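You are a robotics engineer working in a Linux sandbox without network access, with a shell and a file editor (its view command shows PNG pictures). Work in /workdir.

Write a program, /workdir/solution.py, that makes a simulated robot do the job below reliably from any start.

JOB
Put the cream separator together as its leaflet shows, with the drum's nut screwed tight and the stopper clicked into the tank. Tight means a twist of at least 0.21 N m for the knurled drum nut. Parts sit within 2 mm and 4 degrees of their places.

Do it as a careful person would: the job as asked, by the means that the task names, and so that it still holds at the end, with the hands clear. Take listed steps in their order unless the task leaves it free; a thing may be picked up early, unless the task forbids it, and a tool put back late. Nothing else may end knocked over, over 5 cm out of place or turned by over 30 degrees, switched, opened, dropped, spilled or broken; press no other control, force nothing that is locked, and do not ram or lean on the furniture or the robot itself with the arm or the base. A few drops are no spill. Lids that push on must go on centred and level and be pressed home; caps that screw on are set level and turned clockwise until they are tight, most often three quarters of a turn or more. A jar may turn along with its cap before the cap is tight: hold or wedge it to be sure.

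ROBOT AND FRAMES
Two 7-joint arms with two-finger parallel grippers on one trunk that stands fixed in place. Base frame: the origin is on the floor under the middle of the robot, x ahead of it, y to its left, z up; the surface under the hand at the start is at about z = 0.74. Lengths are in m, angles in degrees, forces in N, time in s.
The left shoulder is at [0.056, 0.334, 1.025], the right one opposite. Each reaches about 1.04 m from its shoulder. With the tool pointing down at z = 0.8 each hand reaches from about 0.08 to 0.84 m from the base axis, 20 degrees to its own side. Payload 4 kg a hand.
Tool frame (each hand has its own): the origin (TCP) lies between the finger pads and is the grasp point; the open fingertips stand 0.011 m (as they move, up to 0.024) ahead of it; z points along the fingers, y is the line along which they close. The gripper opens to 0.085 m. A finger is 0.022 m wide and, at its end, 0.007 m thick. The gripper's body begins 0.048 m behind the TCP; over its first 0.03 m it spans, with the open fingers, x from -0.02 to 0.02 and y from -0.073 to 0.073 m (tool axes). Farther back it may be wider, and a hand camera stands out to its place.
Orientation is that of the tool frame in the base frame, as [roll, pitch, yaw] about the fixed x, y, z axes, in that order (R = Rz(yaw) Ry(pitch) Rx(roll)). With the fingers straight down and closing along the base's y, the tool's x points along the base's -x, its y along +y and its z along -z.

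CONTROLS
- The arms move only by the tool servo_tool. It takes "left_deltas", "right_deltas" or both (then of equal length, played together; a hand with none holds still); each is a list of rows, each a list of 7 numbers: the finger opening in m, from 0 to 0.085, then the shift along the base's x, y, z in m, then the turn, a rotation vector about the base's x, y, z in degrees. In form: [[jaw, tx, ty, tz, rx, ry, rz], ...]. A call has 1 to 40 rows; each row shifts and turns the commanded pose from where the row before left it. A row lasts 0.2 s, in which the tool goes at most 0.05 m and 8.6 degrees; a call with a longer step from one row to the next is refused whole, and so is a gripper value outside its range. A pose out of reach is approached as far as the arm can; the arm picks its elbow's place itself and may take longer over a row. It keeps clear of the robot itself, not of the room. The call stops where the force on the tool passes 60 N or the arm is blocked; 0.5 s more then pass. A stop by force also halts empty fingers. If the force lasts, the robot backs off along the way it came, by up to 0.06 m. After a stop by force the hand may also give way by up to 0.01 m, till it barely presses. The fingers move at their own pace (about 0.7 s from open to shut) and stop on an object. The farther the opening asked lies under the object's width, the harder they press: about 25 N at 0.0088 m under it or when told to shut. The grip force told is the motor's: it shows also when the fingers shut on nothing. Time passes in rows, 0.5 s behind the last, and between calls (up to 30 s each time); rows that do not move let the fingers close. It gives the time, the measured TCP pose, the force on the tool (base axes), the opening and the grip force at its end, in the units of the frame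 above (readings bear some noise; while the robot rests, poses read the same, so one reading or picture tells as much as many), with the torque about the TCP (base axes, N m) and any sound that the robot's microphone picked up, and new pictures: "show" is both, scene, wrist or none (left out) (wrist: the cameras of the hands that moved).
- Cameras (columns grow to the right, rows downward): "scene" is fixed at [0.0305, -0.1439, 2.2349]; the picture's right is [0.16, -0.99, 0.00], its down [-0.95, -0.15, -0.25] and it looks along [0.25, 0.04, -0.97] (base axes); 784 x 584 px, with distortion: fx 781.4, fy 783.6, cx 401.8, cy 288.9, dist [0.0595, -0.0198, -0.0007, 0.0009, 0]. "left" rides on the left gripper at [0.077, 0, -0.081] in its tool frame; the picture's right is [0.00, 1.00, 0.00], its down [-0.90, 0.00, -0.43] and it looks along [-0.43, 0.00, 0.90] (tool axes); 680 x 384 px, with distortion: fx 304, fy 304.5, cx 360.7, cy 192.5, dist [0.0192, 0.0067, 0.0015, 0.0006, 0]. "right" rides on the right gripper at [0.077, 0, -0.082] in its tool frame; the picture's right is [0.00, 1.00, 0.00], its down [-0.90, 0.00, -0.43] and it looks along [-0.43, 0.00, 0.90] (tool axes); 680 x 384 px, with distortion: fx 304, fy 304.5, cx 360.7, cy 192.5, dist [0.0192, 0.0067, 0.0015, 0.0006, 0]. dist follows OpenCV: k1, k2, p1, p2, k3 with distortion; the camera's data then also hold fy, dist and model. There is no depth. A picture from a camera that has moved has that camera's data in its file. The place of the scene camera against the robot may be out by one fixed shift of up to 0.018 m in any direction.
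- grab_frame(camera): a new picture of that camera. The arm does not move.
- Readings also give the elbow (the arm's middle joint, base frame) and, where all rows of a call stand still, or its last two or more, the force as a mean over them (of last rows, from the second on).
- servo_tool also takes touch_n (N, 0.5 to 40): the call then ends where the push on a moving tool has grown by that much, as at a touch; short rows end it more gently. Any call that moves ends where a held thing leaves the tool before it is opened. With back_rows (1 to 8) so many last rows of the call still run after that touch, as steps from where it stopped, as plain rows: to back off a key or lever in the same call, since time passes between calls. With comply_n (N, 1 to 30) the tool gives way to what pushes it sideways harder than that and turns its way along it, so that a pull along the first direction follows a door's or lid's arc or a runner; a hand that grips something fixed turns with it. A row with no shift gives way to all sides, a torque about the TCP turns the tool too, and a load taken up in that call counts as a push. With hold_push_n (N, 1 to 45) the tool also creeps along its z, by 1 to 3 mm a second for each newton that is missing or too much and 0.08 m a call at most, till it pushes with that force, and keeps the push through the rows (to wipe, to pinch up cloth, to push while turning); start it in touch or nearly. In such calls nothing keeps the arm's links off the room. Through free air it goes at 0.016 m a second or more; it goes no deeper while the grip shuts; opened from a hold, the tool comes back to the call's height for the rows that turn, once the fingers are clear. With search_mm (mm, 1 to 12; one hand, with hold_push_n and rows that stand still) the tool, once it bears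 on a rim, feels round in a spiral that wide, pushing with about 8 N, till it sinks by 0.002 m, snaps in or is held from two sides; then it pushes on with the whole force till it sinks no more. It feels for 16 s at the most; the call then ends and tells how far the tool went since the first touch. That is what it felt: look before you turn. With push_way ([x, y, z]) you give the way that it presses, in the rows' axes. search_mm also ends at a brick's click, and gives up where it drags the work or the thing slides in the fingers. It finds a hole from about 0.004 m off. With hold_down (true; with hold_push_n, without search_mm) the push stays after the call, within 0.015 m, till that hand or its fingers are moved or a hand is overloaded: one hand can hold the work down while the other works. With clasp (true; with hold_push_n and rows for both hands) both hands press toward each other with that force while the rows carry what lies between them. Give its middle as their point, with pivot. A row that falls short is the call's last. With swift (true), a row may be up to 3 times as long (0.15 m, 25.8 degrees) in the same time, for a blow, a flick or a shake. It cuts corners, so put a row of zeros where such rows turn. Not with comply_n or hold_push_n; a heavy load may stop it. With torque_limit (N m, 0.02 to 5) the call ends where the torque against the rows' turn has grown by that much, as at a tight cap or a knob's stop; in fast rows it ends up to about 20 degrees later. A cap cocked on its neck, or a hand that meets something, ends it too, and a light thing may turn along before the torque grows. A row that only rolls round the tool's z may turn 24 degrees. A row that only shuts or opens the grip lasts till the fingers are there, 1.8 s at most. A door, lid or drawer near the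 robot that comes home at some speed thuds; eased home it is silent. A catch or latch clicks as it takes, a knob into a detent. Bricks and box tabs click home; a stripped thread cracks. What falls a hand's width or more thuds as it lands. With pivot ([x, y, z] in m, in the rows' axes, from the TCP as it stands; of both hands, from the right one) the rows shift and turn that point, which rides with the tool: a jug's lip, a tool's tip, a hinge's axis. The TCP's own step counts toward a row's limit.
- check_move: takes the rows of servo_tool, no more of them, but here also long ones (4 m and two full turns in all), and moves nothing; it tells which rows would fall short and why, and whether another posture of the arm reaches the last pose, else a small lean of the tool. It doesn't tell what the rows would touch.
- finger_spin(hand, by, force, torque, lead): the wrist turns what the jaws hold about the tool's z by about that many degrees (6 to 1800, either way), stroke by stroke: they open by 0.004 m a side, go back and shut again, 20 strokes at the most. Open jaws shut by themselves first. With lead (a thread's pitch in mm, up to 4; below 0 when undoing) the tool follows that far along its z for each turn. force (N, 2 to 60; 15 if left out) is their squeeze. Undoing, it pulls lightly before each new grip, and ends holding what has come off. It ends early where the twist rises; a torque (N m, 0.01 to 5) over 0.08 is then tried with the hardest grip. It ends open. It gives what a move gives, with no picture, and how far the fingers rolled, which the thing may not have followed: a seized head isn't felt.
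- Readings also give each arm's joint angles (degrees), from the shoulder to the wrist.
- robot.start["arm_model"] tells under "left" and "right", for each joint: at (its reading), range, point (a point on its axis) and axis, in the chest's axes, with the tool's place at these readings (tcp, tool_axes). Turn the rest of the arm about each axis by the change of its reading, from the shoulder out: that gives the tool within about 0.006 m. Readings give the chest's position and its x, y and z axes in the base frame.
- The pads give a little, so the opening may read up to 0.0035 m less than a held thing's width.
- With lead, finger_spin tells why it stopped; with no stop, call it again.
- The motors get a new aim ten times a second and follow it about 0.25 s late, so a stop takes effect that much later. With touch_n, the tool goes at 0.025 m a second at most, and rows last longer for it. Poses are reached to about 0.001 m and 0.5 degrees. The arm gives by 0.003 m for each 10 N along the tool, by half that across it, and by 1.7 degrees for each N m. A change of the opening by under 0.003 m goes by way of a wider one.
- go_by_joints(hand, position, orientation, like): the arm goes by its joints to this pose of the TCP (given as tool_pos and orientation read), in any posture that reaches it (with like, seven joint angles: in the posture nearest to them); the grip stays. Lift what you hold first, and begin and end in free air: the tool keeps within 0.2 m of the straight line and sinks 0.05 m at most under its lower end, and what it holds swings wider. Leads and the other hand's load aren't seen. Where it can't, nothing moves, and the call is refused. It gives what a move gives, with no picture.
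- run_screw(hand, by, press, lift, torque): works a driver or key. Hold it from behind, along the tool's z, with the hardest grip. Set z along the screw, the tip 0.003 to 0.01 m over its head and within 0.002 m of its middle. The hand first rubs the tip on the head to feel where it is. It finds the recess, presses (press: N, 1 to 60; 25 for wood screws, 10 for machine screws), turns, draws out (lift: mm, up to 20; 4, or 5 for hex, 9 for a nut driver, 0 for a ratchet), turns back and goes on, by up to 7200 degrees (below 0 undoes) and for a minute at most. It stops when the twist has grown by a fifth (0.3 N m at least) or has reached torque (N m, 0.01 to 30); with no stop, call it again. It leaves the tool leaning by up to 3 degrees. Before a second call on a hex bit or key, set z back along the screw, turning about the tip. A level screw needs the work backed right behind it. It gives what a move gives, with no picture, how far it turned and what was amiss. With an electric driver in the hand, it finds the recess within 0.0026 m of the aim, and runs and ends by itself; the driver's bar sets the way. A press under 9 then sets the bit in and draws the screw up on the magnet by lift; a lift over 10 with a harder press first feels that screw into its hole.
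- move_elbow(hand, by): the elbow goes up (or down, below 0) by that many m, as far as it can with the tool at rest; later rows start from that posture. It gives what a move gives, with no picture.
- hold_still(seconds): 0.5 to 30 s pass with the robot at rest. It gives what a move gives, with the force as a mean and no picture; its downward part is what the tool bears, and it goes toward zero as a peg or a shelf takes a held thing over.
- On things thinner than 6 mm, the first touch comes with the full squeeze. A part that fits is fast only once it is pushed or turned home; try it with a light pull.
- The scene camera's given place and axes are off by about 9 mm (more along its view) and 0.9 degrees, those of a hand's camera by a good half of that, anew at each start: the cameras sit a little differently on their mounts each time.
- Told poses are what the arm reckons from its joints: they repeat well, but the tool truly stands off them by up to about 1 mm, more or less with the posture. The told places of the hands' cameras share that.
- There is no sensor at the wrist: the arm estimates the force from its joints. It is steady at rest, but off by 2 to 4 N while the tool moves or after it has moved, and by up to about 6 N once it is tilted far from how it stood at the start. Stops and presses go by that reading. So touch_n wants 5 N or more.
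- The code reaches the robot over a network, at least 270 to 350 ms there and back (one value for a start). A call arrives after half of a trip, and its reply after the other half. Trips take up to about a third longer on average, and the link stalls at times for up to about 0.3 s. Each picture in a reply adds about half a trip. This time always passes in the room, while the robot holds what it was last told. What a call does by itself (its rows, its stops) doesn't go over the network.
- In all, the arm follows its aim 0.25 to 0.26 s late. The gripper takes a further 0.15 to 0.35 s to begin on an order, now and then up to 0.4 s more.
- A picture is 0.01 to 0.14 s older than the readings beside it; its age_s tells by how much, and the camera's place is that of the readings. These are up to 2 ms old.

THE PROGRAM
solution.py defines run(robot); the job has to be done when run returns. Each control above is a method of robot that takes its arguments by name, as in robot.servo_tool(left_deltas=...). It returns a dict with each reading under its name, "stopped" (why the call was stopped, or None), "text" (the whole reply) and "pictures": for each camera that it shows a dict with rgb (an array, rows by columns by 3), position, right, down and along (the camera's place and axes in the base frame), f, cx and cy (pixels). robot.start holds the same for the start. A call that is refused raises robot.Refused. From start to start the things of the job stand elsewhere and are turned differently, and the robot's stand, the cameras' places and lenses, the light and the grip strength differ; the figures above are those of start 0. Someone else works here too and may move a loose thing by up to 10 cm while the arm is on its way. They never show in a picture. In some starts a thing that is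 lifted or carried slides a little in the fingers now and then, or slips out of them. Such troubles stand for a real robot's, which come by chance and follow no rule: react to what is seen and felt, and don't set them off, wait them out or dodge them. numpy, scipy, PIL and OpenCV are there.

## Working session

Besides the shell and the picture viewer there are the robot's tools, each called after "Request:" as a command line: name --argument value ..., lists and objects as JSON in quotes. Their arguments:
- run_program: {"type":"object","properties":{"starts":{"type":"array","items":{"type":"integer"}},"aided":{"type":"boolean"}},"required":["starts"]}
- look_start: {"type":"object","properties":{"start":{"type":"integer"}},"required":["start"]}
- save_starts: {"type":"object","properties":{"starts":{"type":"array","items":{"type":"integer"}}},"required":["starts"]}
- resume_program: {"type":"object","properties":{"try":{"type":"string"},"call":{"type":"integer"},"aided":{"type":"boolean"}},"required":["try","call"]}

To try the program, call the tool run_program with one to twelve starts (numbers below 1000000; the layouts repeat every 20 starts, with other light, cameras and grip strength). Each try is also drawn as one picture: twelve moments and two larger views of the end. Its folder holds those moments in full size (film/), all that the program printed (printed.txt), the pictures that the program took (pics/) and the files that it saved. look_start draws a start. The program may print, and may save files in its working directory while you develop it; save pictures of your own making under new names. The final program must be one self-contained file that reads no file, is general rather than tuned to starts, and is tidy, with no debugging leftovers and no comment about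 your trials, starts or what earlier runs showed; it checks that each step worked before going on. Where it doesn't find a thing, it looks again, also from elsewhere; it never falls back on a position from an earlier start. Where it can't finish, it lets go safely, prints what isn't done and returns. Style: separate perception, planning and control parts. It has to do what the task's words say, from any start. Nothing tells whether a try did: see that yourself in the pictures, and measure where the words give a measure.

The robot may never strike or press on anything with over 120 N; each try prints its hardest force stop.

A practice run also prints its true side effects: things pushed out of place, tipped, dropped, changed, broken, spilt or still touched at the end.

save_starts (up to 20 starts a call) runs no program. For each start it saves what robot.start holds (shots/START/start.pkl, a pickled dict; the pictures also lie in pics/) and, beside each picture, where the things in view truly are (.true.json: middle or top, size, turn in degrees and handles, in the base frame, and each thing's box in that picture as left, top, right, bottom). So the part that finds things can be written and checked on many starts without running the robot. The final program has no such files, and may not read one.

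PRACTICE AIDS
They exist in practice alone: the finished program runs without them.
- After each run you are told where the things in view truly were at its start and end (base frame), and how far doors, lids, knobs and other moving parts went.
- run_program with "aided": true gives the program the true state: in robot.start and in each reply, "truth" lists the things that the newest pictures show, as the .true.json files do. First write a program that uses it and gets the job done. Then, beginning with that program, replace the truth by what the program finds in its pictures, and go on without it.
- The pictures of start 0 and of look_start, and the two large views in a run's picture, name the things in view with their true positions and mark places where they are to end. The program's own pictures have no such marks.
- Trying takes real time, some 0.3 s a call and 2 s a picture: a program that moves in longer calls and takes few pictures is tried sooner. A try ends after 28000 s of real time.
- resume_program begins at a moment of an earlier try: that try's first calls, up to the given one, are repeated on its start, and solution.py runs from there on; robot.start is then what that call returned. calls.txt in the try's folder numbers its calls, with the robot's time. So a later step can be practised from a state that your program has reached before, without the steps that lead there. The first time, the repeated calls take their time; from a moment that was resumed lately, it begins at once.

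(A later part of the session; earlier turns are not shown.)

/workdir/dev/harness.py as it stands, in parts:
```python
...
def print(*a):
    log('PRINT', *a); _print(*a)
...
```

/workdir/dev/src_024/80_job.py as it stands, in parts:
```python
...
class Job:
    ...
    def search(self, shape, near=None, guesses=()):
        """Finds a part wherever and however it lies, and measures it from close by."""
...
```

```bash
cd /workdir && cat dev/build.sh; cat dev/harness.py 2>/dev/null | head -150; ls dev runs | head -250 | tr '\n' ' '
```

```text
#!/bin/bash
# usage: dev/build.sh [RESUME_STATE|-] [STOP] [extra.py]
cd /workdir; cat src/*.py dev/harness.py > solution.py
R=${1:--}; if [ "$R" = "-" ]; then echo "RESUME = None" >> solution.py; else echo "RESUME = '/workdir/$R'" >> solution.py; fi
echo "STOP = ${2:-99}" >> solution.py
[ -n "$3" ] && cat $3 >> solution.py
python -m py_compile solution.py && echo built


# ---- dev harness ----
import pickle, time, sys, traceback, zlib, io
np.set_printoptions(precision=1, suppress=True, linewidth=200)
_LOG = open('log.txt', 'w')
_S = dict(calls=0, t=0.0, n=0, job=None, truth=[])
_TN = {'drum base': BASE, 'red sealing ring': RING, 'cone disc': DISC, 'white parting disc': PARTING, 'drum hood': HOOD, 'blue skim milk spout': BLUE, 'yellow cream spout': YELLOW, 'white float chamber': CHAMBER, 'red float': FLOAT, 'milk tank': TANK, 'knurled drum nut': NUT, 'tank stopper': STOPPER}
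_SH = {s.name: s for s in (HOUSING, PEG, *_TN.values())}
def log(*a):
    _LOG.write(f"{_S['calls']:3d} {_S['t']:5.0f} " + ' '.join(str(x) for x in a) + '\n'); _LOG.flush()
_print = print
def print(*a):
    log('PRINT', *a); _print(*a)
def _truth(b):
    o = []
    for t in _S['truth']:
        if _TN.get(t['name']) is b.shape:
            c = np.array(t['centre'], float)
            if b.shape in (BLUE, YELLOW): c -= 0.0355 * heading(float(t['yaw']))
            e = b.middle - c
            o.append((np.linalg.norm(e), f"err{e*1000} ttilt{t['tilt']}" + (f" yerr{wrap(b.yaw-t['yaw']):.1f}" if b.shape.lines.size else '')))
    return min(o)[1] if o else ''
def _b(b): return 'None' if b is None else f"{b.shape.name} {b.p*1000} tilt{b.tilt:.1f} yaw{b.yaw:.1f} m{b.match:.2f} {_truth(b)}"
class _Robot:
    def __init__(s, r): s._r = r; s.start = r.start; s.Refused = r.Refused
    def __getattr__(s, k):
        f = getattr(s._r, k)
        def g(**kw):
            d = f(**kw); _S['calls'] += 1; _S['t'] = d.get('t', _S['t'])
            if d.get('truth'): _S['truth'] = d['truth']
            side = kw.get('hand') or ('left' if 'left_deltas' in kw else 'right')
            extra = [l for l in d['text'].split('\n') if not l.startswith(('t:', 'left', 'right', 'chest', 'stopped'))]
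            if d['stopped'] or extra or k != 'servo_tool' or 'hold_push_n' in kw:
                log('   ', k, side, {a: b for a, b in kw.items() if a in ('touch_n', 'hold_push_n', 'search_mm', 'by')}, np.array(d[side + '_tool_pos']) * 1000, 'w%.1f' % (d[side + '_gripper_width'] * 1000), (d['stopped'] or '')[:110], *[e[:160] for e in extra])
            return d
        return g
class _P(pickle.Pickler):
    def persistent_id(s, o):
        if isinstance(o, Shape): return o.name
        if isinstance(o, _Robot): return 'robot'
    def reducer_override(s, o):
        if isinstance(o, type) and o.__name__ in globals() and globals()[o.__name__] is o and o.__module__ == Job.__module__: return (eval, (f"__import__('builtins')._G['{o.__name__}']",))
        return NotImplemented
class _U(pickle.Unpickler):
    def persistent_load(s, k): return _S['robot'] if k == 'robot' else _SH[k]
import builtins; builtins._G = globals()
def _dump(o, name):
    f = io.BytesIO(); _P(f).dump(o); open(name, 'wb').write(zlib.compress(f.getvalue(), 1))
def _load(name): return _U(io.BytesIO(zlib.decompress(open(name, 'rb').read()))).load()
_view = Arm.view
def _v(s):
    v = _view(s); _S['n'] += 1; v.n = _S['n']; j = _S['job']
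    _dump(dict(pic=s.reply['pictures'][s.side], p=s.pose.p, R=s.pose.R, w=s.width, mount=s.camera.mount, hue=s.camera.table_hue, side=s.side, truth=s.reply.get('truth'), held=s.held, axis=s.axis,
               part=j.part, stack=j.world and j.world.stack, loose=j.world and j.world.loose), 'view%03d.z' % v.n)
    return v
Arm.view = _v
def _wrap(name, fmt):
    f = globals()[name]
    def g(*a, **k):
        r = f(*a, **k); log(name, fmt(r, *a)); return r
    globals()[name] = g
_ns = lambda vs: 'v' + ','.join(str(v.n) for v in vs)
_wrap('refind', lambda r, b, vs, o: f"{_ns(vs)} {_b(r)} d{(r.p-b.p)*1000 if r else ''}")
def _fh(r, e, v, pads, *a):
    j = _S['job']; h = in_hand(r, Pose(v.tool_p, v.tool_R)); h0 = in_hand(e, Pose(v.tool_p, v.tool_R))
    return f"v{v.n} {_b(r)} dhand{(h.p-h0.p)*1000} w{j.arm.width*1000:.1f}"
_wrap('find_held', _fh)
_wrap('find_set_down', lambda r, t, vs, o: f"{_ns(vs)} {_b(r)} d{(r.p-t.p)*1000} {'ok' if in_place(r, t) else 'BAD'}")
_wrap('calibrate', lambda r, vs, h: f"{_b(r)} mount{vs[0].camera.mount[:3]*1000}{np.degrees(vs[0].camera.mount[3:])}")
_wrap('aim_lugs', lambda r, *a: _b(r))
_wrap('find', lambda r, sh, vs, *a: f"{sh.name} {len(vs)}v " + ' '.join(f"{b.p*1000}m{b.match:.2f}" + (f't{b.tilt:.0f}' if b.tilt > 1 else '') for b in r))
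def _pl(p, b):
    if not p: return 'None'
    g = carrier(p.held, b)
    return f"{b.shape.name} {p.arm.side} cost{p.cost:.1f} lean{np.degrees(np.arcsin(-g.R[2,0])):.0f} yaw{split_turn(g.R)[0]:.0f}>{split_turn(carrier(p.held,p.target).R)[0]:.0f} to{p.target.p*1000} tt{p.target.tilt:.0f}"
_wrap('choose', lambda r, arms, w, b, *a: _pl(r, b))
_wrap('find_fallen', lambda r, sh, vs, *a: f"{_ns(vs)} {_b(r)} cpu{time.process_time():.0f}")
_wrap('measure', lambda r, b, vs, *a: f"{_ns(vs)} {_b(r)} bot{r and r.bottom*1000}")
_wrap('set_aside', lambda r, arms, w, b: _pl(r, b) + f" cpu{time.process_time():.0f}")
_lower = Job.lower
def _l(s, target, step, feel_about):
    e0 = s.arm.load.p - target.p; r = _lower(s, target, step, feel_about)
    log('lower', r, 'from', e0 * 1000, 'to', (s.arm.load.p - target.p) * 1000, 'q3 %.0f' % s.arm.q[2]); return r
Job.lower = _l
_sj = Arm.set_jaw
def _j(s, o):
    _sj(s, o); log('jaw', '%.0f' % (o * 1000), 'w%.1f' % (s.width * 1000), s.pose.p * 1000, 'f', np.array(s.reply[s.side + '_wrist_force']))
Arm.set_jaw = _j
_cg = Job.check_grip
def _c(s):
    if s.arm.held and not s.arm.grip.holds(s.arm.width): log('LOST w%.1f' % (s.arm.width * 1000), s.arm.pose.p * 1000, s.arm.reply['text'].split('\n')[-1][:150])
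    _cg(s)
Job.check_grip = _c
_do = Job.do_step
def _d(s, step):
    i = STEPS.index(step)
    if i < len(s.world.stack) - 1: return
    for a in s.arms: a.reply = {k: v for k, v in a.reply.items() if k != 'pictures'}
    _dump((s, _S['calls'], _S['n']), 'state%02d.z' % i); log('=== STEP', i, step.shape.name, 'cpu%.0f' % time.process_time())
    if i >= STOP: raise Unfinished('dev stop')
    _do(s, step)
Job.do_step = _d
_init, _survey = Job.__init__, Job.survey
def _i(s, robot):
    if RESUME:
        j, _S['calls'], _S['n'] = _load(RESUME); s.__dict__.update(j.__dict__)
    else: _init(s, robot)
    _S['job'] = s
Job.__init__ = _i
Job.survey = lambda s: None if RESUME else _survey(s)
_run = run
def run(robot):
    _S['robot'] = _Robot(robot)
    try: _run(_S['robot'])
    except Exception: log(traceback.format_exc()); _print(traceback.format_exc()[-600:])
    log('END cpu%.0f' % time.process_time())
dev: base.py build.sh carrydrops.py collect.py crash.py dl.py drops.py ed.py exp.py exp81.py final.sh g1.py g2.py g3.py g4.py g5.py g6.py geo.py harness.py kin.py lg.sh lib.py lib0.py mont.py probe.py slips.py sm.sh solution_024.py src_016 src_017 src_019 src_022 src_024 src_024pre sv.py t1.py t10.py t11.py t12.py t13.py t14.py t15.py t16.py t2.py t20.py t21.py t22.py t23.py t24.py t25.py t26.py t26s.py t27.py t28.py t3.py t30.py t31.py t32.py t33.py t34.py t35.py t36.py t37.py t38.py t39.py t4.py t40.py t41.py t42.py t43.py t44.py t45.py t46.py t5.py t6.py t7.py t8.py t9.py x.py  runs: 002_start5 003_start0 004_start0 005_start0 006_start0 007_start0 008_start0 009_start0 010_start0 011_start0 012_start0 013_start21 013_start22 013_start23 013_start25 014_start40 014_start44 014_start46 014_start47 014_start48 014_start49 014_start50 014_start51 014_start52 014_start53 014_start54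 014_start55 015_start46 015_start48 016_start16 016_start17 016_start18 016_start19 016_start40 016_start41 016_start42 016_start43 017_start60 017_start61 017_start62 017_start63 017_start64 017_start65 017_start66 017_start67 018_start68 018_start69 018_start70 018_start71 018_start72 018_start73 018_start74 018_start75 019_start80 019_start81 019_start82 019_start83 019_start84 019_start85 019_start86 019_start87 020_start81 021_start100 021_start101 021_start102 021_start103 021_start104 021_start105 021_start106 021_start107 022_start88 022_start89 022_start90 022_start91 022_start92 022_start93 022_start94 022_start95 023_start108 023_start109 023_start110 023_start111 023_start116 023_start117 023_start118 023_start119 024_start128 024_start129 024_start130 024_start131 024_start132 024_start133 024_start134 024_start135 
```

```bash
cd /workdir && grep -n "STEP" runs/019_start80/log.txt | tail -4; tail -60 runs/019_start80/log.txt | cut -c1-220
```

```text
123:190   536 === STEP 5 cone disc cpu87
142:220   614 === STEP 6 cone disc cpu96
162:250   691 === STEP 7 parting disc cpu106
182:277   765 === STEP 8 drum hood cpu115
221   618 refind v79 cone disc [404.4 241.8 764.5] tilt0.0 yaw0.0 m0.81 err[ 0.4 -0.2  0.9] ttilt0 d[ 0.1  0.1 -0. ]
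227   628 jaw 48 w57.5 [404.6 241.7 778.3] f [-3.5 -1.1 -0.8]
227   628 INJECT cone disc
230   632 jaw 48 w48.3 [404.9 241.6 838.5] f [-0.5 -1.3 -1.6]
230   632 LOST w48.3 [404.9 241.6 838.5] chest axes: [[1.0, 0.0, 0.0], [0.0, 1.0, 0.0], [0.0, 0.0, 1.0]]
230   632 PRINT cone disc: it has slipped out of the fingers; trying again
231   634 jaw 75 w75.3 [404.9 241.6 838.5] f [-1.  -1.5 -1.8]
235   645 find_fallen v80,81,82 cone disc [403.5 241.2 764.3] tilt0.3 yaw52.5 m0.86 err[ 0.5 -0.8  0.8] ttilt0 cpu103
238   661 measure v83,84,85 cone disc [403.6 241.7 764.6] tilt0.0 yaw0.0 m0.82 err[ 0.6 -0.3  1.1] ttilt0 bot764.6006950892655
238   661 choose cone disc left cost0.4 lean-0 yaw210>180 to[483.8 -40.4 850. ] tt0
239   664     go_by_joints left {} [391.6 244.5 911.3] w85.3 
240   666 refind v86 cone disc [403.2 241.5 764.6] tilt0.0 yaw0.0 m0.82 err[ 0.2 -0.5  1. ] ttilt0 d[-0.3 -0.1 -0. ]
242   672 jaw 48 w57.2 [403.3 241.7 779.3] f [-4.2  0.  -0.2]
244   678 find_held v87 cone disc [483.6 -40.2 917.3] tilt0.3 yaw-30.1 m0.69 err[ 0.6 -0.2  1.7] ttilt1 dhand[-0.4 -0.1  0. ] w57.2
248   687     servo_tool left {'touch_n': 6} [484.9 -40.4 867.4] w57.2 stopped in row 24 (left hand): the force on the tool changed by as much as was asked; the commanded pose now l
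248   687 lower True from [ 0.6 -0.5 65.8] to [0.4 0.1 3.4] q3 -9
249   689 jaw 75 w75.3 [484.9 -40.4 867.4] f [-3.2 -2.   0.3]
250   691 find_set_down v88 cone disc [483.5 -40.3 850.1] tilt0.1 yaw-30.1 m0.76 err[-0.5 -0.3  0.5] ttilt0 d[-0.6 -0.1  0.1] ok
250   691 === STEP 7 parting disc cpu106
250   691 choose parting disc left cost0.0 lean-0 yaw195>180 to[483.8 -40.4 853.5] tt0
251   695 refind v89 parting disc [403.7 146.9 764.5] tilt0.0 yaw-0.0 m0.74 err[ 0.7 -0.1 -0. ] ttilt0 d[-0.1 -0.   0. ]
253   701 jaw 0 w23.2 [403.5 146.8 804.8] f [-3.6 -1.2 -0.4]
253   701 INJECT parting disc
256   706 jaw 0 w0.0 [403.7 147.1 864.5] f [-5.1 -1.7 -0.6]
256   706 LOST w0.0 [403.7 147.1 864.5] chest axes: [[1.0, 0.0, 0.0], [0.0, 1.0, 0.0], [0.0, 0.0, 1.0]]
256   706 PRINT parting disc: it has slipped out of the fingers; trying again
257   707 jaw 46 w45.9 [403.7 147.1 864.5] f [-5.3 -1.8 -0.6]
261   719 find_fallen v90,91,92 parting disc [405.2 146.9 764.9] tilt0.2 yaw-0.0 m0.83 err[ 0.1 -0.   0.3] ttilt0 cpu113
264   736 measure v93,94,95 parting disc [405.2 146.9 764.3] tilt0.1 yaw0.0 m0.83 err[ 0.2 -0.1 -0.3] ttilt0 bot764.2527187651822
264   736 choose parting disc left cost0.0 lean0 yaw60>45 to[483.8 -40.4 853.5] tt0
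265   739     go_by_joints left {} [393.8 153.5 924.6] w85.3 
266   741 refind v96 parting disc [405.8 147.2 764.3] tilt0.1 yaw0.0 m0.80 err[ 0.8  0.2 -0.2] ttilt0 d[0.6 0.3 0.1]
269   748 jaw 0 w21.9 [405.8 146.9 804.6] f [-3.8 -1.1 -1.6]
271   752 find_held v97 parting disc [484.5 -40.5 917.1] tilt0.2 yaw-15.3 m0.68 err[ 0.5 -0.5  0.5] ttilt0 dhand[ 0.  -0.1  0. ] w21.9
275   762     servo_tool left {'touch_n': 6} [484.2 -39.5 893.8] w21.9 stopped in row 24 (left hand): the force on the tool changed by as much as was asked; the commanded pose now l
275   762 lower True from [ 0.3  0.8 62.9] to [0.4 0.6 0.3] q3 -1
276   763 jaw 46 w46.4 [484.1 -39.5 893.7] f [-3.7 -0.3 -1.5]
277   765 find_set_down v98 parting disc [484.4 -39.9 853.7] tilt0.2 yaw-15.1 m0.72 err[ 0.4 -1.   0.1] ttilt0 d[0.3 0.3 0.2] ok
277   765 === STEP 8 drum hood cpu115
277   765 choose drum hood left cost0.0 lean-0 yaw75>45 to[483.8 -40.4 834. ] tt0
278   769 refind v99 drum hood [504.3 241.9 749.4] tilt0.0 yaw0.0 m0.73 err[ 0.3 -0.1  0.8] ttilt0 d[ 0.1  0.3 -0.1]
280   775 jaw 0 w34.8 [504.4 242.3 814.5] f [-3.  -1.   1.5]
280   775 INJECT drum hood
283   780 jaw 0 w0.0 [504.2 242.4 873.9] f [-2.8  0.3 -2.8]
283   780 LOST w0.0 [504.2 242.4 873.9] chest axes: [[1.0, 0.0, 0.0], [0.0, 1.0, 0.0], [0.0, 0.0, 1.0]]
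283   780 PRINT drum hood: it has slipped out of the fingers; trying again
284   782 jaw 58 w58.3 [504.2 242.4 874. ] f [-3.1  0.3 -2.8]
288   793 find_fallen v100,101,102 drum hood [504.1 241.9 748.9] tilt0.2 yaw0.0 m0.78 err[ 0.2 -0.1  0.3] ttilt0 cpu121
289   800     go_by_joints left {} [483.8 246.2 999.1] w85.3 
292   810 measure v103,104,105 drum hood [504.  241.8 749.3] tilt0.0 yaw0.0 m0.72 err[-0.  -0.2  0.7] ttilt0 bot749.3376012939804
292   810 choose drum hood left cost0.0 lean-0 yaw150>120 to[483.8 -40.4 834. ] tt0
293   813 refind v106 drum hood [503.9 242.2 749.3] tilt0.0 yaw0.0 m0.78 err[-0.1  0.2  0.7] ttilt0 d[-0.1  0.4 -0.1]
301   825 jaw 0 w34.8 [503.8 242.  813.8] f [-3.1 -0.7 -1.9]
303   831 find_held v107 drum hood [484.6 -40.  918.5] tilt0.2 yaw-30.0 m0.77 err[ 0.5 -0.1  0.9] ttilt0 dhand[-0.  -0.4  0.1] w34.8
305   840     servo_tool left {'touch_n': 6} [484.  -40.2 898.8] w34.8 stopped in row 31 (left hand): the force on the tool changed by as much as was asked; the commanded pose now l
305   840 lower True from [ 0.4  0.2 84.3] to [0.2 0.1 0.7] q3 -25
306   841 jaw 58 w58.1 [484.  -40.2 898.8] f [-1.8 -1.7 -0.1]
307   843 find_set_down v108 drum hood [484.  -39.8 834.2] tilt0.1 yaw-30.1 m0.80 err[0.1 0.2 0.6] ttilt0 d[-0.   0.4  0.2] ok
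308   845 jaw 58 w58.1 [483.6 -39.8 959.1] f [-4.  -0.1 -0.8]
310   850 END cpu124
```

```bash
cd /workdir && for r in 021_start10{0,1,2,3,4,5,6,7} ; do echo "#### $r"; grep "calibrate" runs/$r/log.txt | cut -c1-70; sed -n '/STEP 14/,$p' runs/$r/log.txt | grep -E "choose|find_held|lower|find_set_down|jaw (24|45)|search_mm" | cut -c5-150; done
```

```text
#### 021_start100
  9    29 calibrate housing [484.2 -39.1 740. ] tilt0.0 yaw0.0 m0.74  
 17    60 calibrate housing [484.1 -39.1 740. ] tilt0.0 yaw0.0 m0.85  
  882 choose milk tank right cost0.1 lean-0 yaw75>120 to[484.2 -39.1 937. ] tt0
  902 find_held v98 milk tank [ 713.9 -404.3  800.2] tilt1.1 yaw0.2 m0.61  dhand[2.4 1.  0.3] w2.7
  910 find_held v99 milk tank [483.9 -40.6 994.8] tilt0.3 yaw44.8 m0.68  dhand[ 0.   0.4 -0.1] w2.7
  912 find_held v100 milk tank [484. -41. 964.] tilt0.3 yaw44.8 m0.68  dhand[ 0.2 -0.1 -0.1] w2.7
  919 lower True from [-0.4  0.2 27.7] to [-0.5  0.2  1. ] q3 13
  920 jaw 24 w24.0 [ 405.7  -81.5 1022.6] f [ 0.3 -1.7  0.8]
  922 find_set_down v101 milk tank [483.7 -39.9 936.9] tilt0.1 yaw44.8 m0.78  d[-0.4 -0.8 -0.1] ok
  922 choose stopper right cost0.8 lean-15 yaw165>195 to[484.2 -39.1 948. ] tt0
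  943 find_held v103 stopper [ 712.6 -149.   800.7] tilt0.1 yaw0.3 m0.79  dhand[-0.3  0.5 -0.1] w19.5
  955 find_held v104 stopper [ 483.9  -39.4 1080.8] tilt0.3 yaw29.8 m0.77  dhand[-0.  -0.2 -0.1] w19.5
  957 find_held v105 stopper [ 484.7  -39.1 1051.5] tilt0.3 yaw29.8 m0.75  dhand[-0.3 -0.  -0. ] w19.5
  968 lower False from [ -0.   -0.2 104.7] to [ 0.1  0.1 11.1] q3 -2
  970 find_held v106 stopper [ 483.8  -38.9 1051.7] tilt0.4 yaw29.8 m0.75  dhand[ 0. -0.  0.] w19.5
  982 lower True from [  1.   -0.5 103.6] to [ 0.  -0.2  0.3] q3 -3
  984 jaw 45 w45.3 [ 482.6  -40.  1061.1] f [ 0.1 -0.1  0.7]
  986 find_set_down v107 stopper [484.2 -39.6 948. ] tilt0.1 yaw29.8 m0.81  d[ 0.1 -0.5 -0. ] ok
  988 jaw 45 w45.3 [ 483.4  -39.5 1121. ] f [ 0.3  1.2 -1.5]
#### 021_start101
  9    28 calibrate housing [634.   10.3 740. ] tilt0.0 yaw-0.0 m0.84 
 17    59 calibrate housing [634.7   9.3 740. ] tilt0.0 yaw0.0 m0.80  
  897 choose milk tank right cost0.7 lean-0 yaw75>120 to[634.3   9.8 937. ] tt0
  914 find_held v102 milk tank [ 746.3 -347.2  799.9] tilt0.7 yaw-0.1 m0.66  dhand[1.5 0.6 0. ] w2.1
  921 find_held v103 milk tank [633.7   9.  993.5] tilt0.2 yaw44.9 m0.67  dhand[-0.   0.2  0. ] w2.1
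  923 find_held v104 milk tank [633.6   9.  964.7] tilt0.2 yaw44.9 m0.68  dhand[ 0.1 -0.1 -0.1] w2.1
  930 lower True from [ 0.1  0.2 27.3] to [-0.2  0.3  0.5] q3 14
  932 jaw 24 w23.9 [ 557.   -33.4 1022.6] f [0.6 0.6 0.7]
  934 find_set_down v105 milk tank [635.    9.6 937.4] tilt0.4 yaw45.0 m0.73  d[0.3 0.3 0.4] ok
  934 choose stopper right cost1.4 lean-25 yaw165>210 to[634.3   9.8 948. ] tt0
  953 find_held v107 stopper [ 584.4 -324.9  799.2] tilt0.3 yaw-0.3 m0.74  dhand[0.3 0.1 0.1] w19.5
  961 find_held v108 stopper [ 634.9    7.6 1081.6] tilt0.2 yaw44.7 m0.77  dhand[0.3 0.3 0.1] w19.5
  963 find_held v109 stopper [ 635.6    8.4 1052.3] tilt0.3 yaw44.7 m0.77  dhand[ 0.1  0.2 -0. ] w19.5
  975 lower True from [ -0.    0.  104.9] to [ 0.6 -0.3 -0.9] q3 -12
  977 jaw 45 w45.2 [ 632.7    8.1 1059.5] f [0.9 0.1 1.8]
  979 find_set_down v110 stopper [635.1   8.9 947.9] tilt0.1 yaw45.0 m0.76  d[ 0.4 -0.4 -0.1] ok
  980 jaw 45 w45.2 [ 632.6    7.7 1119.2] f [1.1 0.8 1.3]
#### 021_start102
  9    30 calibrate housing [533.6 -89.8 740. ] tilt0.0 yaw0.0 m0.78  
 17    60 calibrate housing [532.9 -89.1 740. ] tilt0.0 yaw0.0 m0.80  
 1005 choose milk tank right cost0.0 lean-0 yaw60>105 to[533.3 -89.4 937. ] tt0
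 1023 find_held v114 milk tank [ 706.1 -447.5  773.4] tilt17.8 yaw-1.2 m0.27  dhand[-32.3  -0.3  26.5] w2.8
 1029 jaw 24 w24.0 [ 613.2 -430.6  853.4] f [-1.8  0.   0. ]
 1055 choose milk tank right cost0.0 lean0 yaw270>-45 to[533.3 -89.4 937. ] tt0
 1074 find_held v122 milk tank [ 687.7 -478.5  799.6] tilt0.7 yaw-0.3 m0.68  dhand[-1.3 -0.7  0.5] w3.2
 1082 find_held v123 milk tank [533.2 -90.1 994.1] tilt0.3 yaw44.9 m0.62  dhand[-0.  -0.3 -0. ] w3.2
 1085 find_held v124 milk tank [533.2 -89.5 964.6] tilt0.1 yaw44.9 m0.61  dhand[ 0.1 -0.   0. ] w3.2
 1092 lower True from [ 0.6 -0.2 26.9] to [ 0.  -0.1  1. ] q3 13
 1093 jaw 24 w24.0 [ 469.3 -150.8 1023.5] f [-1.6  1.8  0.1]
 1095 find_set_down v125 milk tank [533.3 -89.5 937.1] tilt0.1 yaw45.0 m0.75  d[ 0.4 -0.4  0.1] ok
 1095 choose stopper right cost0.9 lean-15 yaw195>210 to[533.3 -89.4 948. ] tt0
 1117 find_held v127 stopper [ 781.2 -160.4  800.1] tilt0.1 yaw-0.1 m0.75  dhand[0.3 0.4 0.1] w19.6
 1126 find_held v128 stopper [ 531.3  -88.8 1082. ] tilt0.4 yaw15.1 m0.74  dhand[-0.3 -0.2  0. ] w19.6
 1128 find_held v129 stopper [ 532.4  -89.1 1051.9] tilt0.1 yaw15.0 m0.74  dhand[-0.1  0.1  0. ] w19.6
 1138 lower True from [ -0.6  -0.  103.9] to [0.  0.  0.7] q3 29
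 1139 jaw 45 w45.2 [ 530.3  -89.1 1061.8] f [-0.8  1.5  0.8]
 1141 find_set_down v130 stopper [532.5 -89.3 947.9] tilt0.1 yaw15.0 m0.72  d[-0.4 -0.2 -0.1] ok
 1143 jaw 45 w45.2 [ 530.4  -89.2 1122.1] f [-1.4  0.9 -0.8]
#### 021_start103
  9    31 calibrate housing [633.8  10.4 740. ] tilt0.0 yaw-0.0 m0.76 
 17    62 calibrate housing [634.1  10.4 740. ] tilt0.0 yaw-0.0 m0.84 
  888 choose milk tank right cost0.7 lean-15 yaw225>240 to[634.   10.4 937. ] tt0
  901 find_held v102 milk tank [ 839.4 -188.2  801.5] tilt0.4 yaw-0.2 m0.65  dhand[ 2.3  0.1 -0.4] w2.8
  907 find_held v103 milk tank [632.6  10.  995.3] tilt0.1 yaw14.5 m0.67  dhand[-0.2  0.1 -0.1] w2.8
  909 find_held v104 milk tank [632.8  10.1 964.3] tilt0.2 yaw14.5 m0.69  dhand[-0.   0.1 -0.1] w2.8
  915 lower True from [ 0.7  0.3 27.1] to [-0.   0.4  1.2] q3 23
  917 jaw 24 w24.0 [ 557.    51.8 1023.4] f [ 0.8 -0.6  1.3]
  919 find_set_down v105 milk tank [634.8  10.8 937.1] tilt0.2 yaw14.8 m0.78  d[0.6 0.5 0.1] ok
  919 choose stopper right cost1.1 lean-25 yaw180>225 to[634.   10.4 948. ] tt0
  938 find_held v107 stopper [ 721.6 -353.8  800. ] tilt0.2 yaw-0.0 m0.81  dhand[ 0.2 -0.2  0.1] w19.2
  948 find_held v108 stopper [ 634.4   10.1 1081. ] tilt0.4 yaw44.4 m0.79  dhand[-0.1 -0.1 -0.1] w19.2
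  950 find_held v109 stopper [ 634.4   10.  1052. ] tilt0.4 yaw44.4 m0.80  dhand[-0.2  0.1 -0.1] w19.2
  961 lower True from [  0.6  -0.3 103.8] to [-0.1  0.5  0.1] q3 33
  963 jaw 45 w45.2 [ 631.6    8.1 1060.3] f [ 0.9 -0.2  1.4]
  965 find_set_down v110 stopper [633.6  10.6 947.9] tilt0.0 yaw44.8 m0.84  d[-0.6  0.3 -0.1] ok
  966 jaw 45 w45.2 [ 631.4    7.8 1120.9] f [1.3 0.  0.1]
#### 021_start104
  9    29 calibrate housing [483.4 -39.8 740. ] tilt0.0 yaw0.0 m0.83  
 17    60 calibrate housing [483.3 -39.6 740. ] tilt0.0 yaw0.0 m0.83  
  851 choose milk tank right cost0.7 lean0 yaw225>-75 to[483.3 -39.7 937. ] tt0
  867 find_held v90 milk tank [ 518.8 -444.1  799.4] tilt0.6 yaw0.1 m0.69  dhand[ 0.1 -0.6  0.2] w3.7
  875 find_held v91 milk tank [482.9 -40.6 994.2] tilt0.5 yaw60.1 m0.67  dhand[0.1 0.2 0.1] w3.7
  877 find_held v92 milk tank [482.9 -41.  965.2] tilt0.5 yaw60.1 m0.71  dhand[-0.5  0.  -0.1] w3.7
  884 lower True from [ 0.   0.2 26.7] to [0.1 0.2 0.2] q3 19
  886 jaw 24 w23.9 [ 397.8  -62.4 1022.9] f [-1.4 -0.5 -0.8]
  888 find_set_down v93 milk tank [483.1 -39.1 936.8] tilt0.1 yaw60.0 m0.77  d[-0.2  0.5 -0.2] ok
  888 choose stopper right cost1.3 lean15 yaw60>60 to[483.3 -39.7 948. ] tt0
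  911 find_held v95 stopper [ 555.2 -171.5  800.2] tilt0.5 yaw0.2 m0.80  dhand[-0.5 -0.1 -0.1] w19.6
  918 find_held v96 stopper [ 483.4  -38.3 1080.8] tilt0.2 yaw0.1 m0.79  dhand[-0.1  0.  -0.1] w19.6
  920 find_held v97 stopper [ 483.7  -39.1 1050.9] tilt0.1 yaw0.1 m0.79  dhand[ 0.1 -0.1 -0.1] w19.6
  932 lower True from [  1.3   0.1 104.4] to [ 0.3  0.5 -0.3] q3 71
  934 jaw 45 w45.3 [ 482.   -42.6 1060.4] f [-1.2  0.  -0.9]
  936 find_set_down v98 stopper [482.6 -39.8 947.9] tilt0.1 yaw0.0 m0.86  d[-0.6 -0.2 -0.1] ok
  938 jaw 45 w45.3 [ 482.4  -42.6 1120.4] f [-2.4 -0.3 -2.2]
#### 021_start105
  9    28 calibrate housing [583.7  10.6 740. ] tilt0.0 yaw-0.0 m0.80 
 17    59 calibrate housing [583.3  10.4 740. ] tilt0.0 yaw0.0 m0.79  
  852 choose milk tank right cost0.3 lean0 yaw240>-75 to[583.5  10.5 937. ] tt0
  868 find_held v92 milk tank [ 740.9 -368.8  799.4] tilt0.4 yaw-0.1 m0.60  dhand[-2.5 -0.8 -0.1] w3.3
  876 find_held v93 milk tank [583.4  10.3 993.9] tilt0.3 yaw44.7 m0.62  dhand[ 0.3 -0.2 -0.1] w3.3
  878 find_held v94 milk tank [584.2  10.6 964. ] tilt0.3 yaw45.1 m0.66  dhand[-0.2  0.3 -0.2] w3.3
  883 lower True from [-0.1 -1.  26.4] to [-0.3 -0.9  1. ] q3 12
  884 jaw 24 w24.0 [ 496.5  -10.3 1022.8] f [-2.7 -0.3  2.7]
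  886 find_set_down v95 milk tank [582.5  10.2 937.3] tilt0.1 yaw44.9 m0.76  d[-0.8 -0.2  0.3] ok
  886 choose stopper right cost1.3 lean25 yaw-15>-0 to[583.5  10.5 948. ] tt0
  906 find_held v97 stopper [436.7 -51.  800.6] tilt0.4 yaw0.1 m0.75  dhand[-0.6 -0.2  0. ] w19.6
  913 find_held v98 stopper [ 583.4   10.1 1080.6] tilt0.3 yaw14.9 m0.75  dhand[-0.3 -0.1  0. ] w19.6
  916 find_held v99 stopper [ 582.6   10.  1050.8] tilt0.5 yaw14.8 m0.77  dhand[ 0.2  0.2 -0. ] w19.6
  924 lower False from [  0.2   0.7 104.2] to [-0.1  1.5 12.3] q3 3
  927 find_held v100 stopper [ 583.3   11.8 1051.9] tilt0.5 yaw14.8 m0.78  dhand[0.  0.2 0.1] w19.6
  944     servo_tool right {'hold_push_n': 8, 'search_mm': 4} [ 577.2    9.9 1060.3] w19.6 stopped in row 3 (right hand): it sank and bears again,
  945 lower True from [  0.7  -0.6 103.7] to [-2.  -0.3  0.1] q3 1
  947 jaw 45 w45.1 [ 577.     9.9 1060.3] f [-1.1 -0.6  2.4]
  949 find_set_down v101 stopper [580.2  10.2 947.9] tilt0.3 yaw14.9 m0.76  d[-3.  -0.2 -0.1] BAD
  955 find_set_down v101,102,103 stopper [580.1  10.1 947.9] tilt0.2 yaw14.9 m0.76  d[-3.1 -0.3 -0.1] BAD
  998 choose stopper right cost1.0 lean-25 yaw195>195 to[583.5  10.5 948. ] tt0
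 1014 find_held v111 stopper [ 580.4    8.7 1006.2] tilt0.1 yaw0.1 m0.70  dhand[0.6 0.5 0.2] w19.6
 1017 find_held v112 stopper [ 584.1   10.2 1082.5] tilt0.1 yaw-0.4 m0.70  dhand[0.3 0.1 0.1] w19.6
 1019 find_held v113 stopper [ 584.2   10.8 1052.6] tilt0.1 yaw-0.4 m0.72  dhand[ 0.2 -0.   0. ] w19.6
 1029 lower True from [ -0.4  -0.1 104. ] to [-0.3  0.3 -0.5] q3 29
 1038 jaw 45 w44.9 [ 583.    11.  1049.9] f [-0.2 -0.9  4.7]
 1040 find_set_down v114 stopper [583.5  11.4 947.9] tilt0.1 yaw-0.1 m0.72  d[ 0.3  1.  -0.1] ok
 1042 jaw 45 w44.9 [ 580.2   10.6 1083.7] f [-1.1 -1.8  3.4]
#### 021_start106
  9    30 calibrate housing [533.6  10.5 740. ] tilt0.0 yaw0.0 m0.83  
 17    59 calibrate housing [533.7  10.6 740. ] tilt0.0 yaw0.0 m0.83  
  846 choose milk tank right cost0.2 lean-0 yaw60>105 to[533.7  10.6 937. ] tt0
  866 find_held v96 milk tank [ 736.4 -399.   799.5] tilt0.6 yaw-0.0 m0.68  dhand[-1.3  0.6  0.1] w3.6
  873 find_held v97 milk tank [533.9  10.7 993.1] tilt0.2 yaw45.0 m0.67  dhand[-0.1 -0.1  0.1] w3.6
  875 find_held v98 milk tank [533.2  10.8 962.6] tilt0.1 yaw45.0 m0.69  dhand[ 0.3 -0.1 -0. ] w3.6
  882 lower True from [ 0.7 -0.4 27.1] to [ 0.7 -0.3 -0.1] q3 46
  883 jaw 24 w24.0 [ 449.   -13.6 1022.6] f [ 1.8 -1.1 -0.2]
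  885 find_set_down v99 milk tank [534.1  10.5 937. ] tilt0.1 yaw45.0 m0.77  d[ 0.4 -0.1 -0. ] ok
  885 choose stopper right cost1.1 lean25 yaw45>75 to[533.7  10.6 948. ] tt0
  908 find_held v101 stopper [ 760.8 -249.9  800. ] tilt0.2 yaw-0.3 m0.81  dhand[-0.8 -1.2  0.1] w19.2
  916 find_held v102 stopper [ 531.4    9.1 1080.6] tilt0.6 yaw30.2 m0.80  dhand[ 0.6  1.1 -0.3] w19.2
  918 find_held v103 stopper [ 533.7   10.2 1051.3] tilt0.1 yaw30.2 m0.80  dhand[ 0.1 -0.2  0.1] w19.2
  928 lower True from [ -0.2   0.2 104.2] to [-0.  -0.6  1.1] q3 43
  929 jaw 45 w44.8 [ 533.1    7.7 1061.3] f [ 1.1  0.  -0.5]
  931 find_set_down v104 stopper [533.8  10.1 948. ] tilt0.1 yaw30.0 m0.83  d[ 0.1 -0.5 -0. ] ok
  933 jaw 45 w44.8 [ 532.7    7.9 1120.9] f [1.5 2.4 1.1]
#### 021_start107
  9    29 calibrate housing [585.  -40.4 740. ] tilt0.0 yaw0.0 m0.83  
 17    61 calibrate housing [584.3 -39.5 740. ] tilt0.0 yaw-0.0 m0.83 
  930 choose milk tank right cost0.1 lean0 yaw45>90 to[584.6 -40.  937. ] tt0
  947 find_held v104 milk tank [ 694.3 -413.8  799.8] tilt0.9 yaw0.2 m0.60  dhand[2.4 1.1 0. ] w2.0
  954 find_held v105 milk tank [583.8 -40.9 993.2] tilt0.4 yaw45.2 m0.65  dhand[ 0.4  0.4 -0.1] w2.0
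  956 find_held v106 milk tank [584.6 -40.4 963.4] tilt0.4 yaw45.2 m0.67  dhand[ 0.2  0.  -0. ] w2.0
  964 lower True from [ 0.5 -1.2 26.4] to [ 0.5 -1.   0.9] q3 19
  965 jaw 24 w24.0 [ 497.   -37.6 1023.3] f [0.8 1.  1.2]
  967 find_set_down v107 milk tank [585.2 -40.7 937.4] tilt0.5 yaw45.1 m0.74  d[ 1.  -1.2  0.4] ok
  967 choose stopper right cost1.1 lean25 yaw15>60 to[584.6 -40.  948. ] tt0
  990 find_held v109 stopper [ 578.4 -263.   800.5] tilt0.4 yaw0.0 m0.81  dhand[ 1.  -0.1 -0.5] w19.6
 1002 find_held v110 stopper [ 583.8  -38.8 1082.1] tilt0.3 yaw45.2 m0.81  dhand[ 0.1 -0.1 -0.1] w19.6
 1005 find_held v111 stopper [ 584.   -38.2 1052.2] tilt0.3 yaw45.2 m0.81  dhand[0. 0. 0.] w19.6
 1016 lower False from [  0.6   0.2 104.6] to [ 0.7 -0.4 11.2] q3 28
 1019 find_held v112 stopper [ 584.8  -39.5 1051.9] tilt0.4 yaw45.2 m0.82  dhand[-0.   0.2 -0. ] w19.6
 1031 lower True from [  0.7   0.4 104.4] to [0.3 0.3 0.7] q3 27
 1033 jaw 45 w45.2 [ 583.7  -41.2 1061.1] f [0.3 1.2 1.2]
 1035 find_set_down v113 stopper [584.6 -39.6 948. ] tilt0.3 yaw45.1 m0.83  d[ 0.3 -0.1  0. ] ok
 1037 jaw 45 w45.2 [ 583.7  -41.  1120.8] f [-0.5  0.4  1.1]
```

```bash
cd /workdir && cat > dev/t50.py <<'E'
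import re, glob, numpy as np
np.set_printoptions(precision=2, suppress=True, linewidth=200)
vec = lambda s: np.array([float(x) for x in s.split()])
rows = []
for f in sorted(glob.glob('runs/0[12]*/log.txt')):
    if int(f[5:8]) < 18: continue
    cal = []; last = None; side=None
    for l in open(f):
        if 'calibrate housing' in l: cal.append(vec(re.search(r'\[(.*?)\]', l)[1]))
        m = re.search(r'choose .* (left|right) cost', l)
        if m: side = m[1]
        m = re.search(r'lower True from \[(.*?)\] to \[(.*?)\]', l)
        if m: last = vec(m[2])
        m = re.search(r'find_set_down v\S+ (.*?) \[(.*?)\] .*err\[(.*?)\] .* d\[(.*?)\] ok', l)
        if m and last is not None and len(cal) >= 2:
            est, err, d = vec(m[2]), vec(m[3]), vec(m[4])
            axis = np.array([483.8 + 50 * round((cal[0][0] - 483.8) / 50), 10 + 50 * round((cal[0][1] - 10) / 50)])
            if np.hypot(*(est[:2] - axis)) > 5 or np.hypot(*err[:2]) > 4: continue
            a = cal[0 if side == 'left' else -1][:2]
            rows.append((m[1], side, f[5:17], last[:2], d[:2], (est - err)[:2] - axis, a - axis, np.mean([cal[0][:2], cal[-1][:2]], 0) - axis))
for name in ('drum base', 'blue spout', 'yellow spout', 'float chamber', 'float', 'milk tank', 'stopper'):
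    R = [r for r in rows if r[0] == name]
    L, D, T, A, M = (np.array([r[i] for r in R]) for i in (3, 4, 5, 6, 7))
    rms = lambda v: np.sqrt((v ** 2).mean(0))
    print(name, len(R), 'rms low', rms(L), 'd', rms(D), 'true', rms(T), 'mean', T.mean(0), 'max', np.hypot(*T.T).max().round(1), 'true-d', rms(T - D), 'true-low', rms(T - L), 'axis', rms(A), 'true-d-axis', rms(T - D - A), 'd-low', rms(D - L))
    X = np.c_[L.ravel(), D.ravel(), A.ravel(), M.ravel()]
    print('    regress low,d,axis,mean', np.linalg.lstsq(X, T.ravel(), rcond=None)[0])
for r in rows:
    if r[0] in ('milk tank', 'stopper'): print(*r)
E
python dev/t50.py
```

```text
drum base 15 rms low [0.77 0.59] d [0.32 0.32] true [0.25 0.39] mean [0.23 0.17] max 1.1 true-d [0.37 0.46] true-low [0.87 0.72] axis [0.67 0.57] true-d-axis [0.61 0.7 ] d-low [0.69 0.53]
    regress low,d,axis,mean [-0.13  0.4  -0.07  0.25]
blue spout 25 rms low [0.42 0.44] d [0.36 0.47] true [0.54 0.59] mean [-0.06  0.25] max 1.2 true-d [0.38 0.42] true-low [0.61 0.64] axis [0.54 0.54] true-d-axis [0.52 0.51] d-low [0.43 0.44]
    regress low,d,axis,mean [-0.24  1.01  0.16  0.29]
yellow spout 30 rms low [0.51 0.53] d [0.52 0.52] true [0.63 0.61] mean [0.18 0.19] max 1.7 true-d [0.4  0.38] true-low [0.66 0.54] axis [0.43 0.44] true-d-axis [0.5  0.58] d-low [0.59 0.43]
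    regress low,d,axis,mean [0.11 0.81 0.12 0.12]
float chamber 23 rms low [0.43 0.43] d [0.44 0.53] true [0.54 0.75] mean [0.09 0.09] max 1.6 true-d [0.37 0.46] true-low [0.51 0.54] axis [0.51 0.47] true-d-axis [0.68 0.49] d-low [0.34 0.34]
    regress low,d,axis,mean [ 0.13  0.97  0.19 -0.07]
float 23 rms low [0.49 0.45] d [0.55 0.37] true [0.64 0.49] mean [0.15 0.08] max 1.6 true-d [0.42 0.35] true-low [0.62 0.5 ] axis [0.51 0.47] true-d-axis [0.64 0.51] d-low [0.52 0.33]
    regress low,d,axis,mean [0.   0.88 0.12 0.01]
milk tank 22 rms low [0.41 0.54] d [0.8  0.47] true [0.87 0.66] mean [0.32 0.26] max 1.9 true-d [0.35 0.51] true-low [0.77 0.61] axis [0.51 0.46] true-d-axis [0.63 0.64] d-low [0.74 0.44]
    regress low,d,axis,mean [ 0.14  0.93  0.14 -0.13]
stopper 12 rms low [0.59 0.56] d [0.51 0.66] true [0.66 0.95] mean [0.45 0.44] max 2.5 true-d [0.39 0.6 ] true-low [0.58 1.11] axis [0.52 0.52] true-d-axis [0.73 0.53] d-low [0.42 0.76]
    regress low,d,axis,mean [-0.15  1.13  0.24 -0.12]
milk tank right 018_start68/ [0.9 0. ] [0.6 0.4] [0.4 0.2] [-0.3  0.3] [-0.2  0.2]
stopper right 018_start68/ [0.2 0.4] [0.  1.6] [0.2 1.2] [-0.3  0.3] [-0.2  0.2]
milk tank right 018_start69/ [-0.1 -0.2] [0.7 0.1] [0.5 0. ] [0.5 0.4] [ 1.1  -0.05]
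stopper right 018_start69/ [0.2 0.4] [0.7 0.1] [ 0.  -0.1] [0.5 0.4] [ 1.1  -0.05]
milk tank right 018_start70/ [-0.3  0.9] [0.  0.5] [-0.8  0. ] [0.4 0.5] [0.15 0.6 ]
stopper right 018_start70/ [-1.   0.7] [-0.3  0.2] [ 0.2 -0.1] [0.4 0.5] [0.15 0.6 ]
milk tank right 018_start71/ [-0.4  0.1] [-0.5  0.5] [-0.8  0.1] [0.1 0. ] [ 0.3  -0.15]
stopper right 018_start71/ [-0.7  0.1] [0.1 0.5] [0.3 1.1] [0.1 0. ] [ 0.3  -0.15]
milk tank right 018_start72/ [0.5 0.3] [0.7 0.5] [1.4 1. ] [-0.5  0.3] [-0.3   0.65]
stopper right 018_start72/ [ 0.3 -0.1] [ 0.3 -0. ] [0.3 0.9] [-0.5  0.3] [-0.3   0.65]
milk tank right 018_start73/ [-0.1 -0.5] [ 1.6 -0.3] [1.3 0. ] [-0.5  0.6] [-0.1  0.2]
stopper right 018_start73/ [ 0.3 -0.5] [-0.2 -0.5] [-0.1 -0.2] [-0.5  0.6] [-0.1  0.2]
milk tank right 018_start74/ [ 0.5 -0.7] [1.6 0.3] [1.5 0. ] [ 0.5 -0.8] [-0.05  0.05]
stopper right 018_start74/ [0.6 0.3] [ 0.7 -0.1] [ 0.2 -0.1] [ 0.5 -0.8] [-0.05  0.05]
milk tank right 019_start83/ [0.5 0.6] [1.2 0.8] [1.5 0.2] [0.6 0.9] [1.1 0.8]
stopper right 019_start83/ [ 1.  -0.3] [0.7 0.1] [1.2 0.9] [0.6 0.9] [1.1 0.8]
milk tank right 019_start85/ [-0.3  0.1] [-0.4  0.3] [-0.6  0.2] [0.4 0.1] [0.25 0.05]
milk tank right 019_start87/ [0.1 0.1] [0.5 0.5] [0.4 1.2] [-0.9  0.7] [-0.25  0.05]
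stopper right 019_start87/ [0.9 0. ] [ 0.7 -0.1] [1. 1.] [-0.9  0.7] [-0.25  0.05]
milk tank right 022_start88/ [-0.5  0.3] [ 0.5 -0.2] [0.3 0. ] [0.  0.2] [-0.15  0.55]
milk tank right 022_start89/ [-0.3  0.3] [1.1 0.4] [1.3 0. ] [0.  0.9] [-0.2  0.6]
milk tank right 022_start90/ [-0.4 -1. ] [-0.1 -0.3] [ 0.3 -0.1] [-0.2  0.2] [0.2  0.35]
milk tank right 022_start91/ [-0.5 -0.9] [ 0.7 -0. ] [ 0.2 -0.1] [-0.1  0.3] [0.35 0.5 ]
milk tank right 022_start92/ [-0.1  0.1] [ 0.2 -0.2] [0.4 0. ] [1.3 0.2] [ 0.55 -0.1 ]
milk tank right 022_start93/ [0.3 0.4] [-0.2  0.7] [-0.7  1.2] [0.5 0.3] [0.05 0.3 ]
milk tank right 022_start94/ [0.4 0.5] [1.4 1. ] [1.4 1. ] [ 0.5 -0.1] [ 0.6  -0.05]
milk tank right 022_start95/ [-0.8 -0.6] [-0.9 -0.3] [-0.7 -1. ] [-0.1  0.3] [0.  0.7]
milk tank right 023_start109 [-0.1  0.9] [0.2 0.7] [ 0.3 -0.1] [-0.1 -0.4] [-0.15 -0.35]
stopper right 023_start109 [0.1 0.8] [0.3 0.2] [ 0.3 -0.1] [-0.1 -0.4] [-0.15 -0.35]
milk tank right 023_start111 [-0.1 -0.2] [ 0.5 -0.4] [ 0.2 -0.1] [-0.1  0.2] [-0.25  0.  ]
milk tank right 023_start117 [-0.3 -0.1] [-0.6  0.1] [-1.   0.1] [-0.9 -0.4] [-1.45 -0.2 ]
stopper right 023_start117 [0.3 1.2] [ 0.1 -0.8] [ 0.3 -1.2] [-0.9 -0.4] [-1.45 -0.2 ]
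milk tank right 023_start119 [0.1 0.9] [-0.   0.4] [0.3 1.9] [0.  0.3] [ 0.05 -0.2 ]
stopper right 023_start119 [0.4 0.6] [0.9 1.2] [1.5 2. ] [0.  0.3] [ 0.05 -0.2 ]
```

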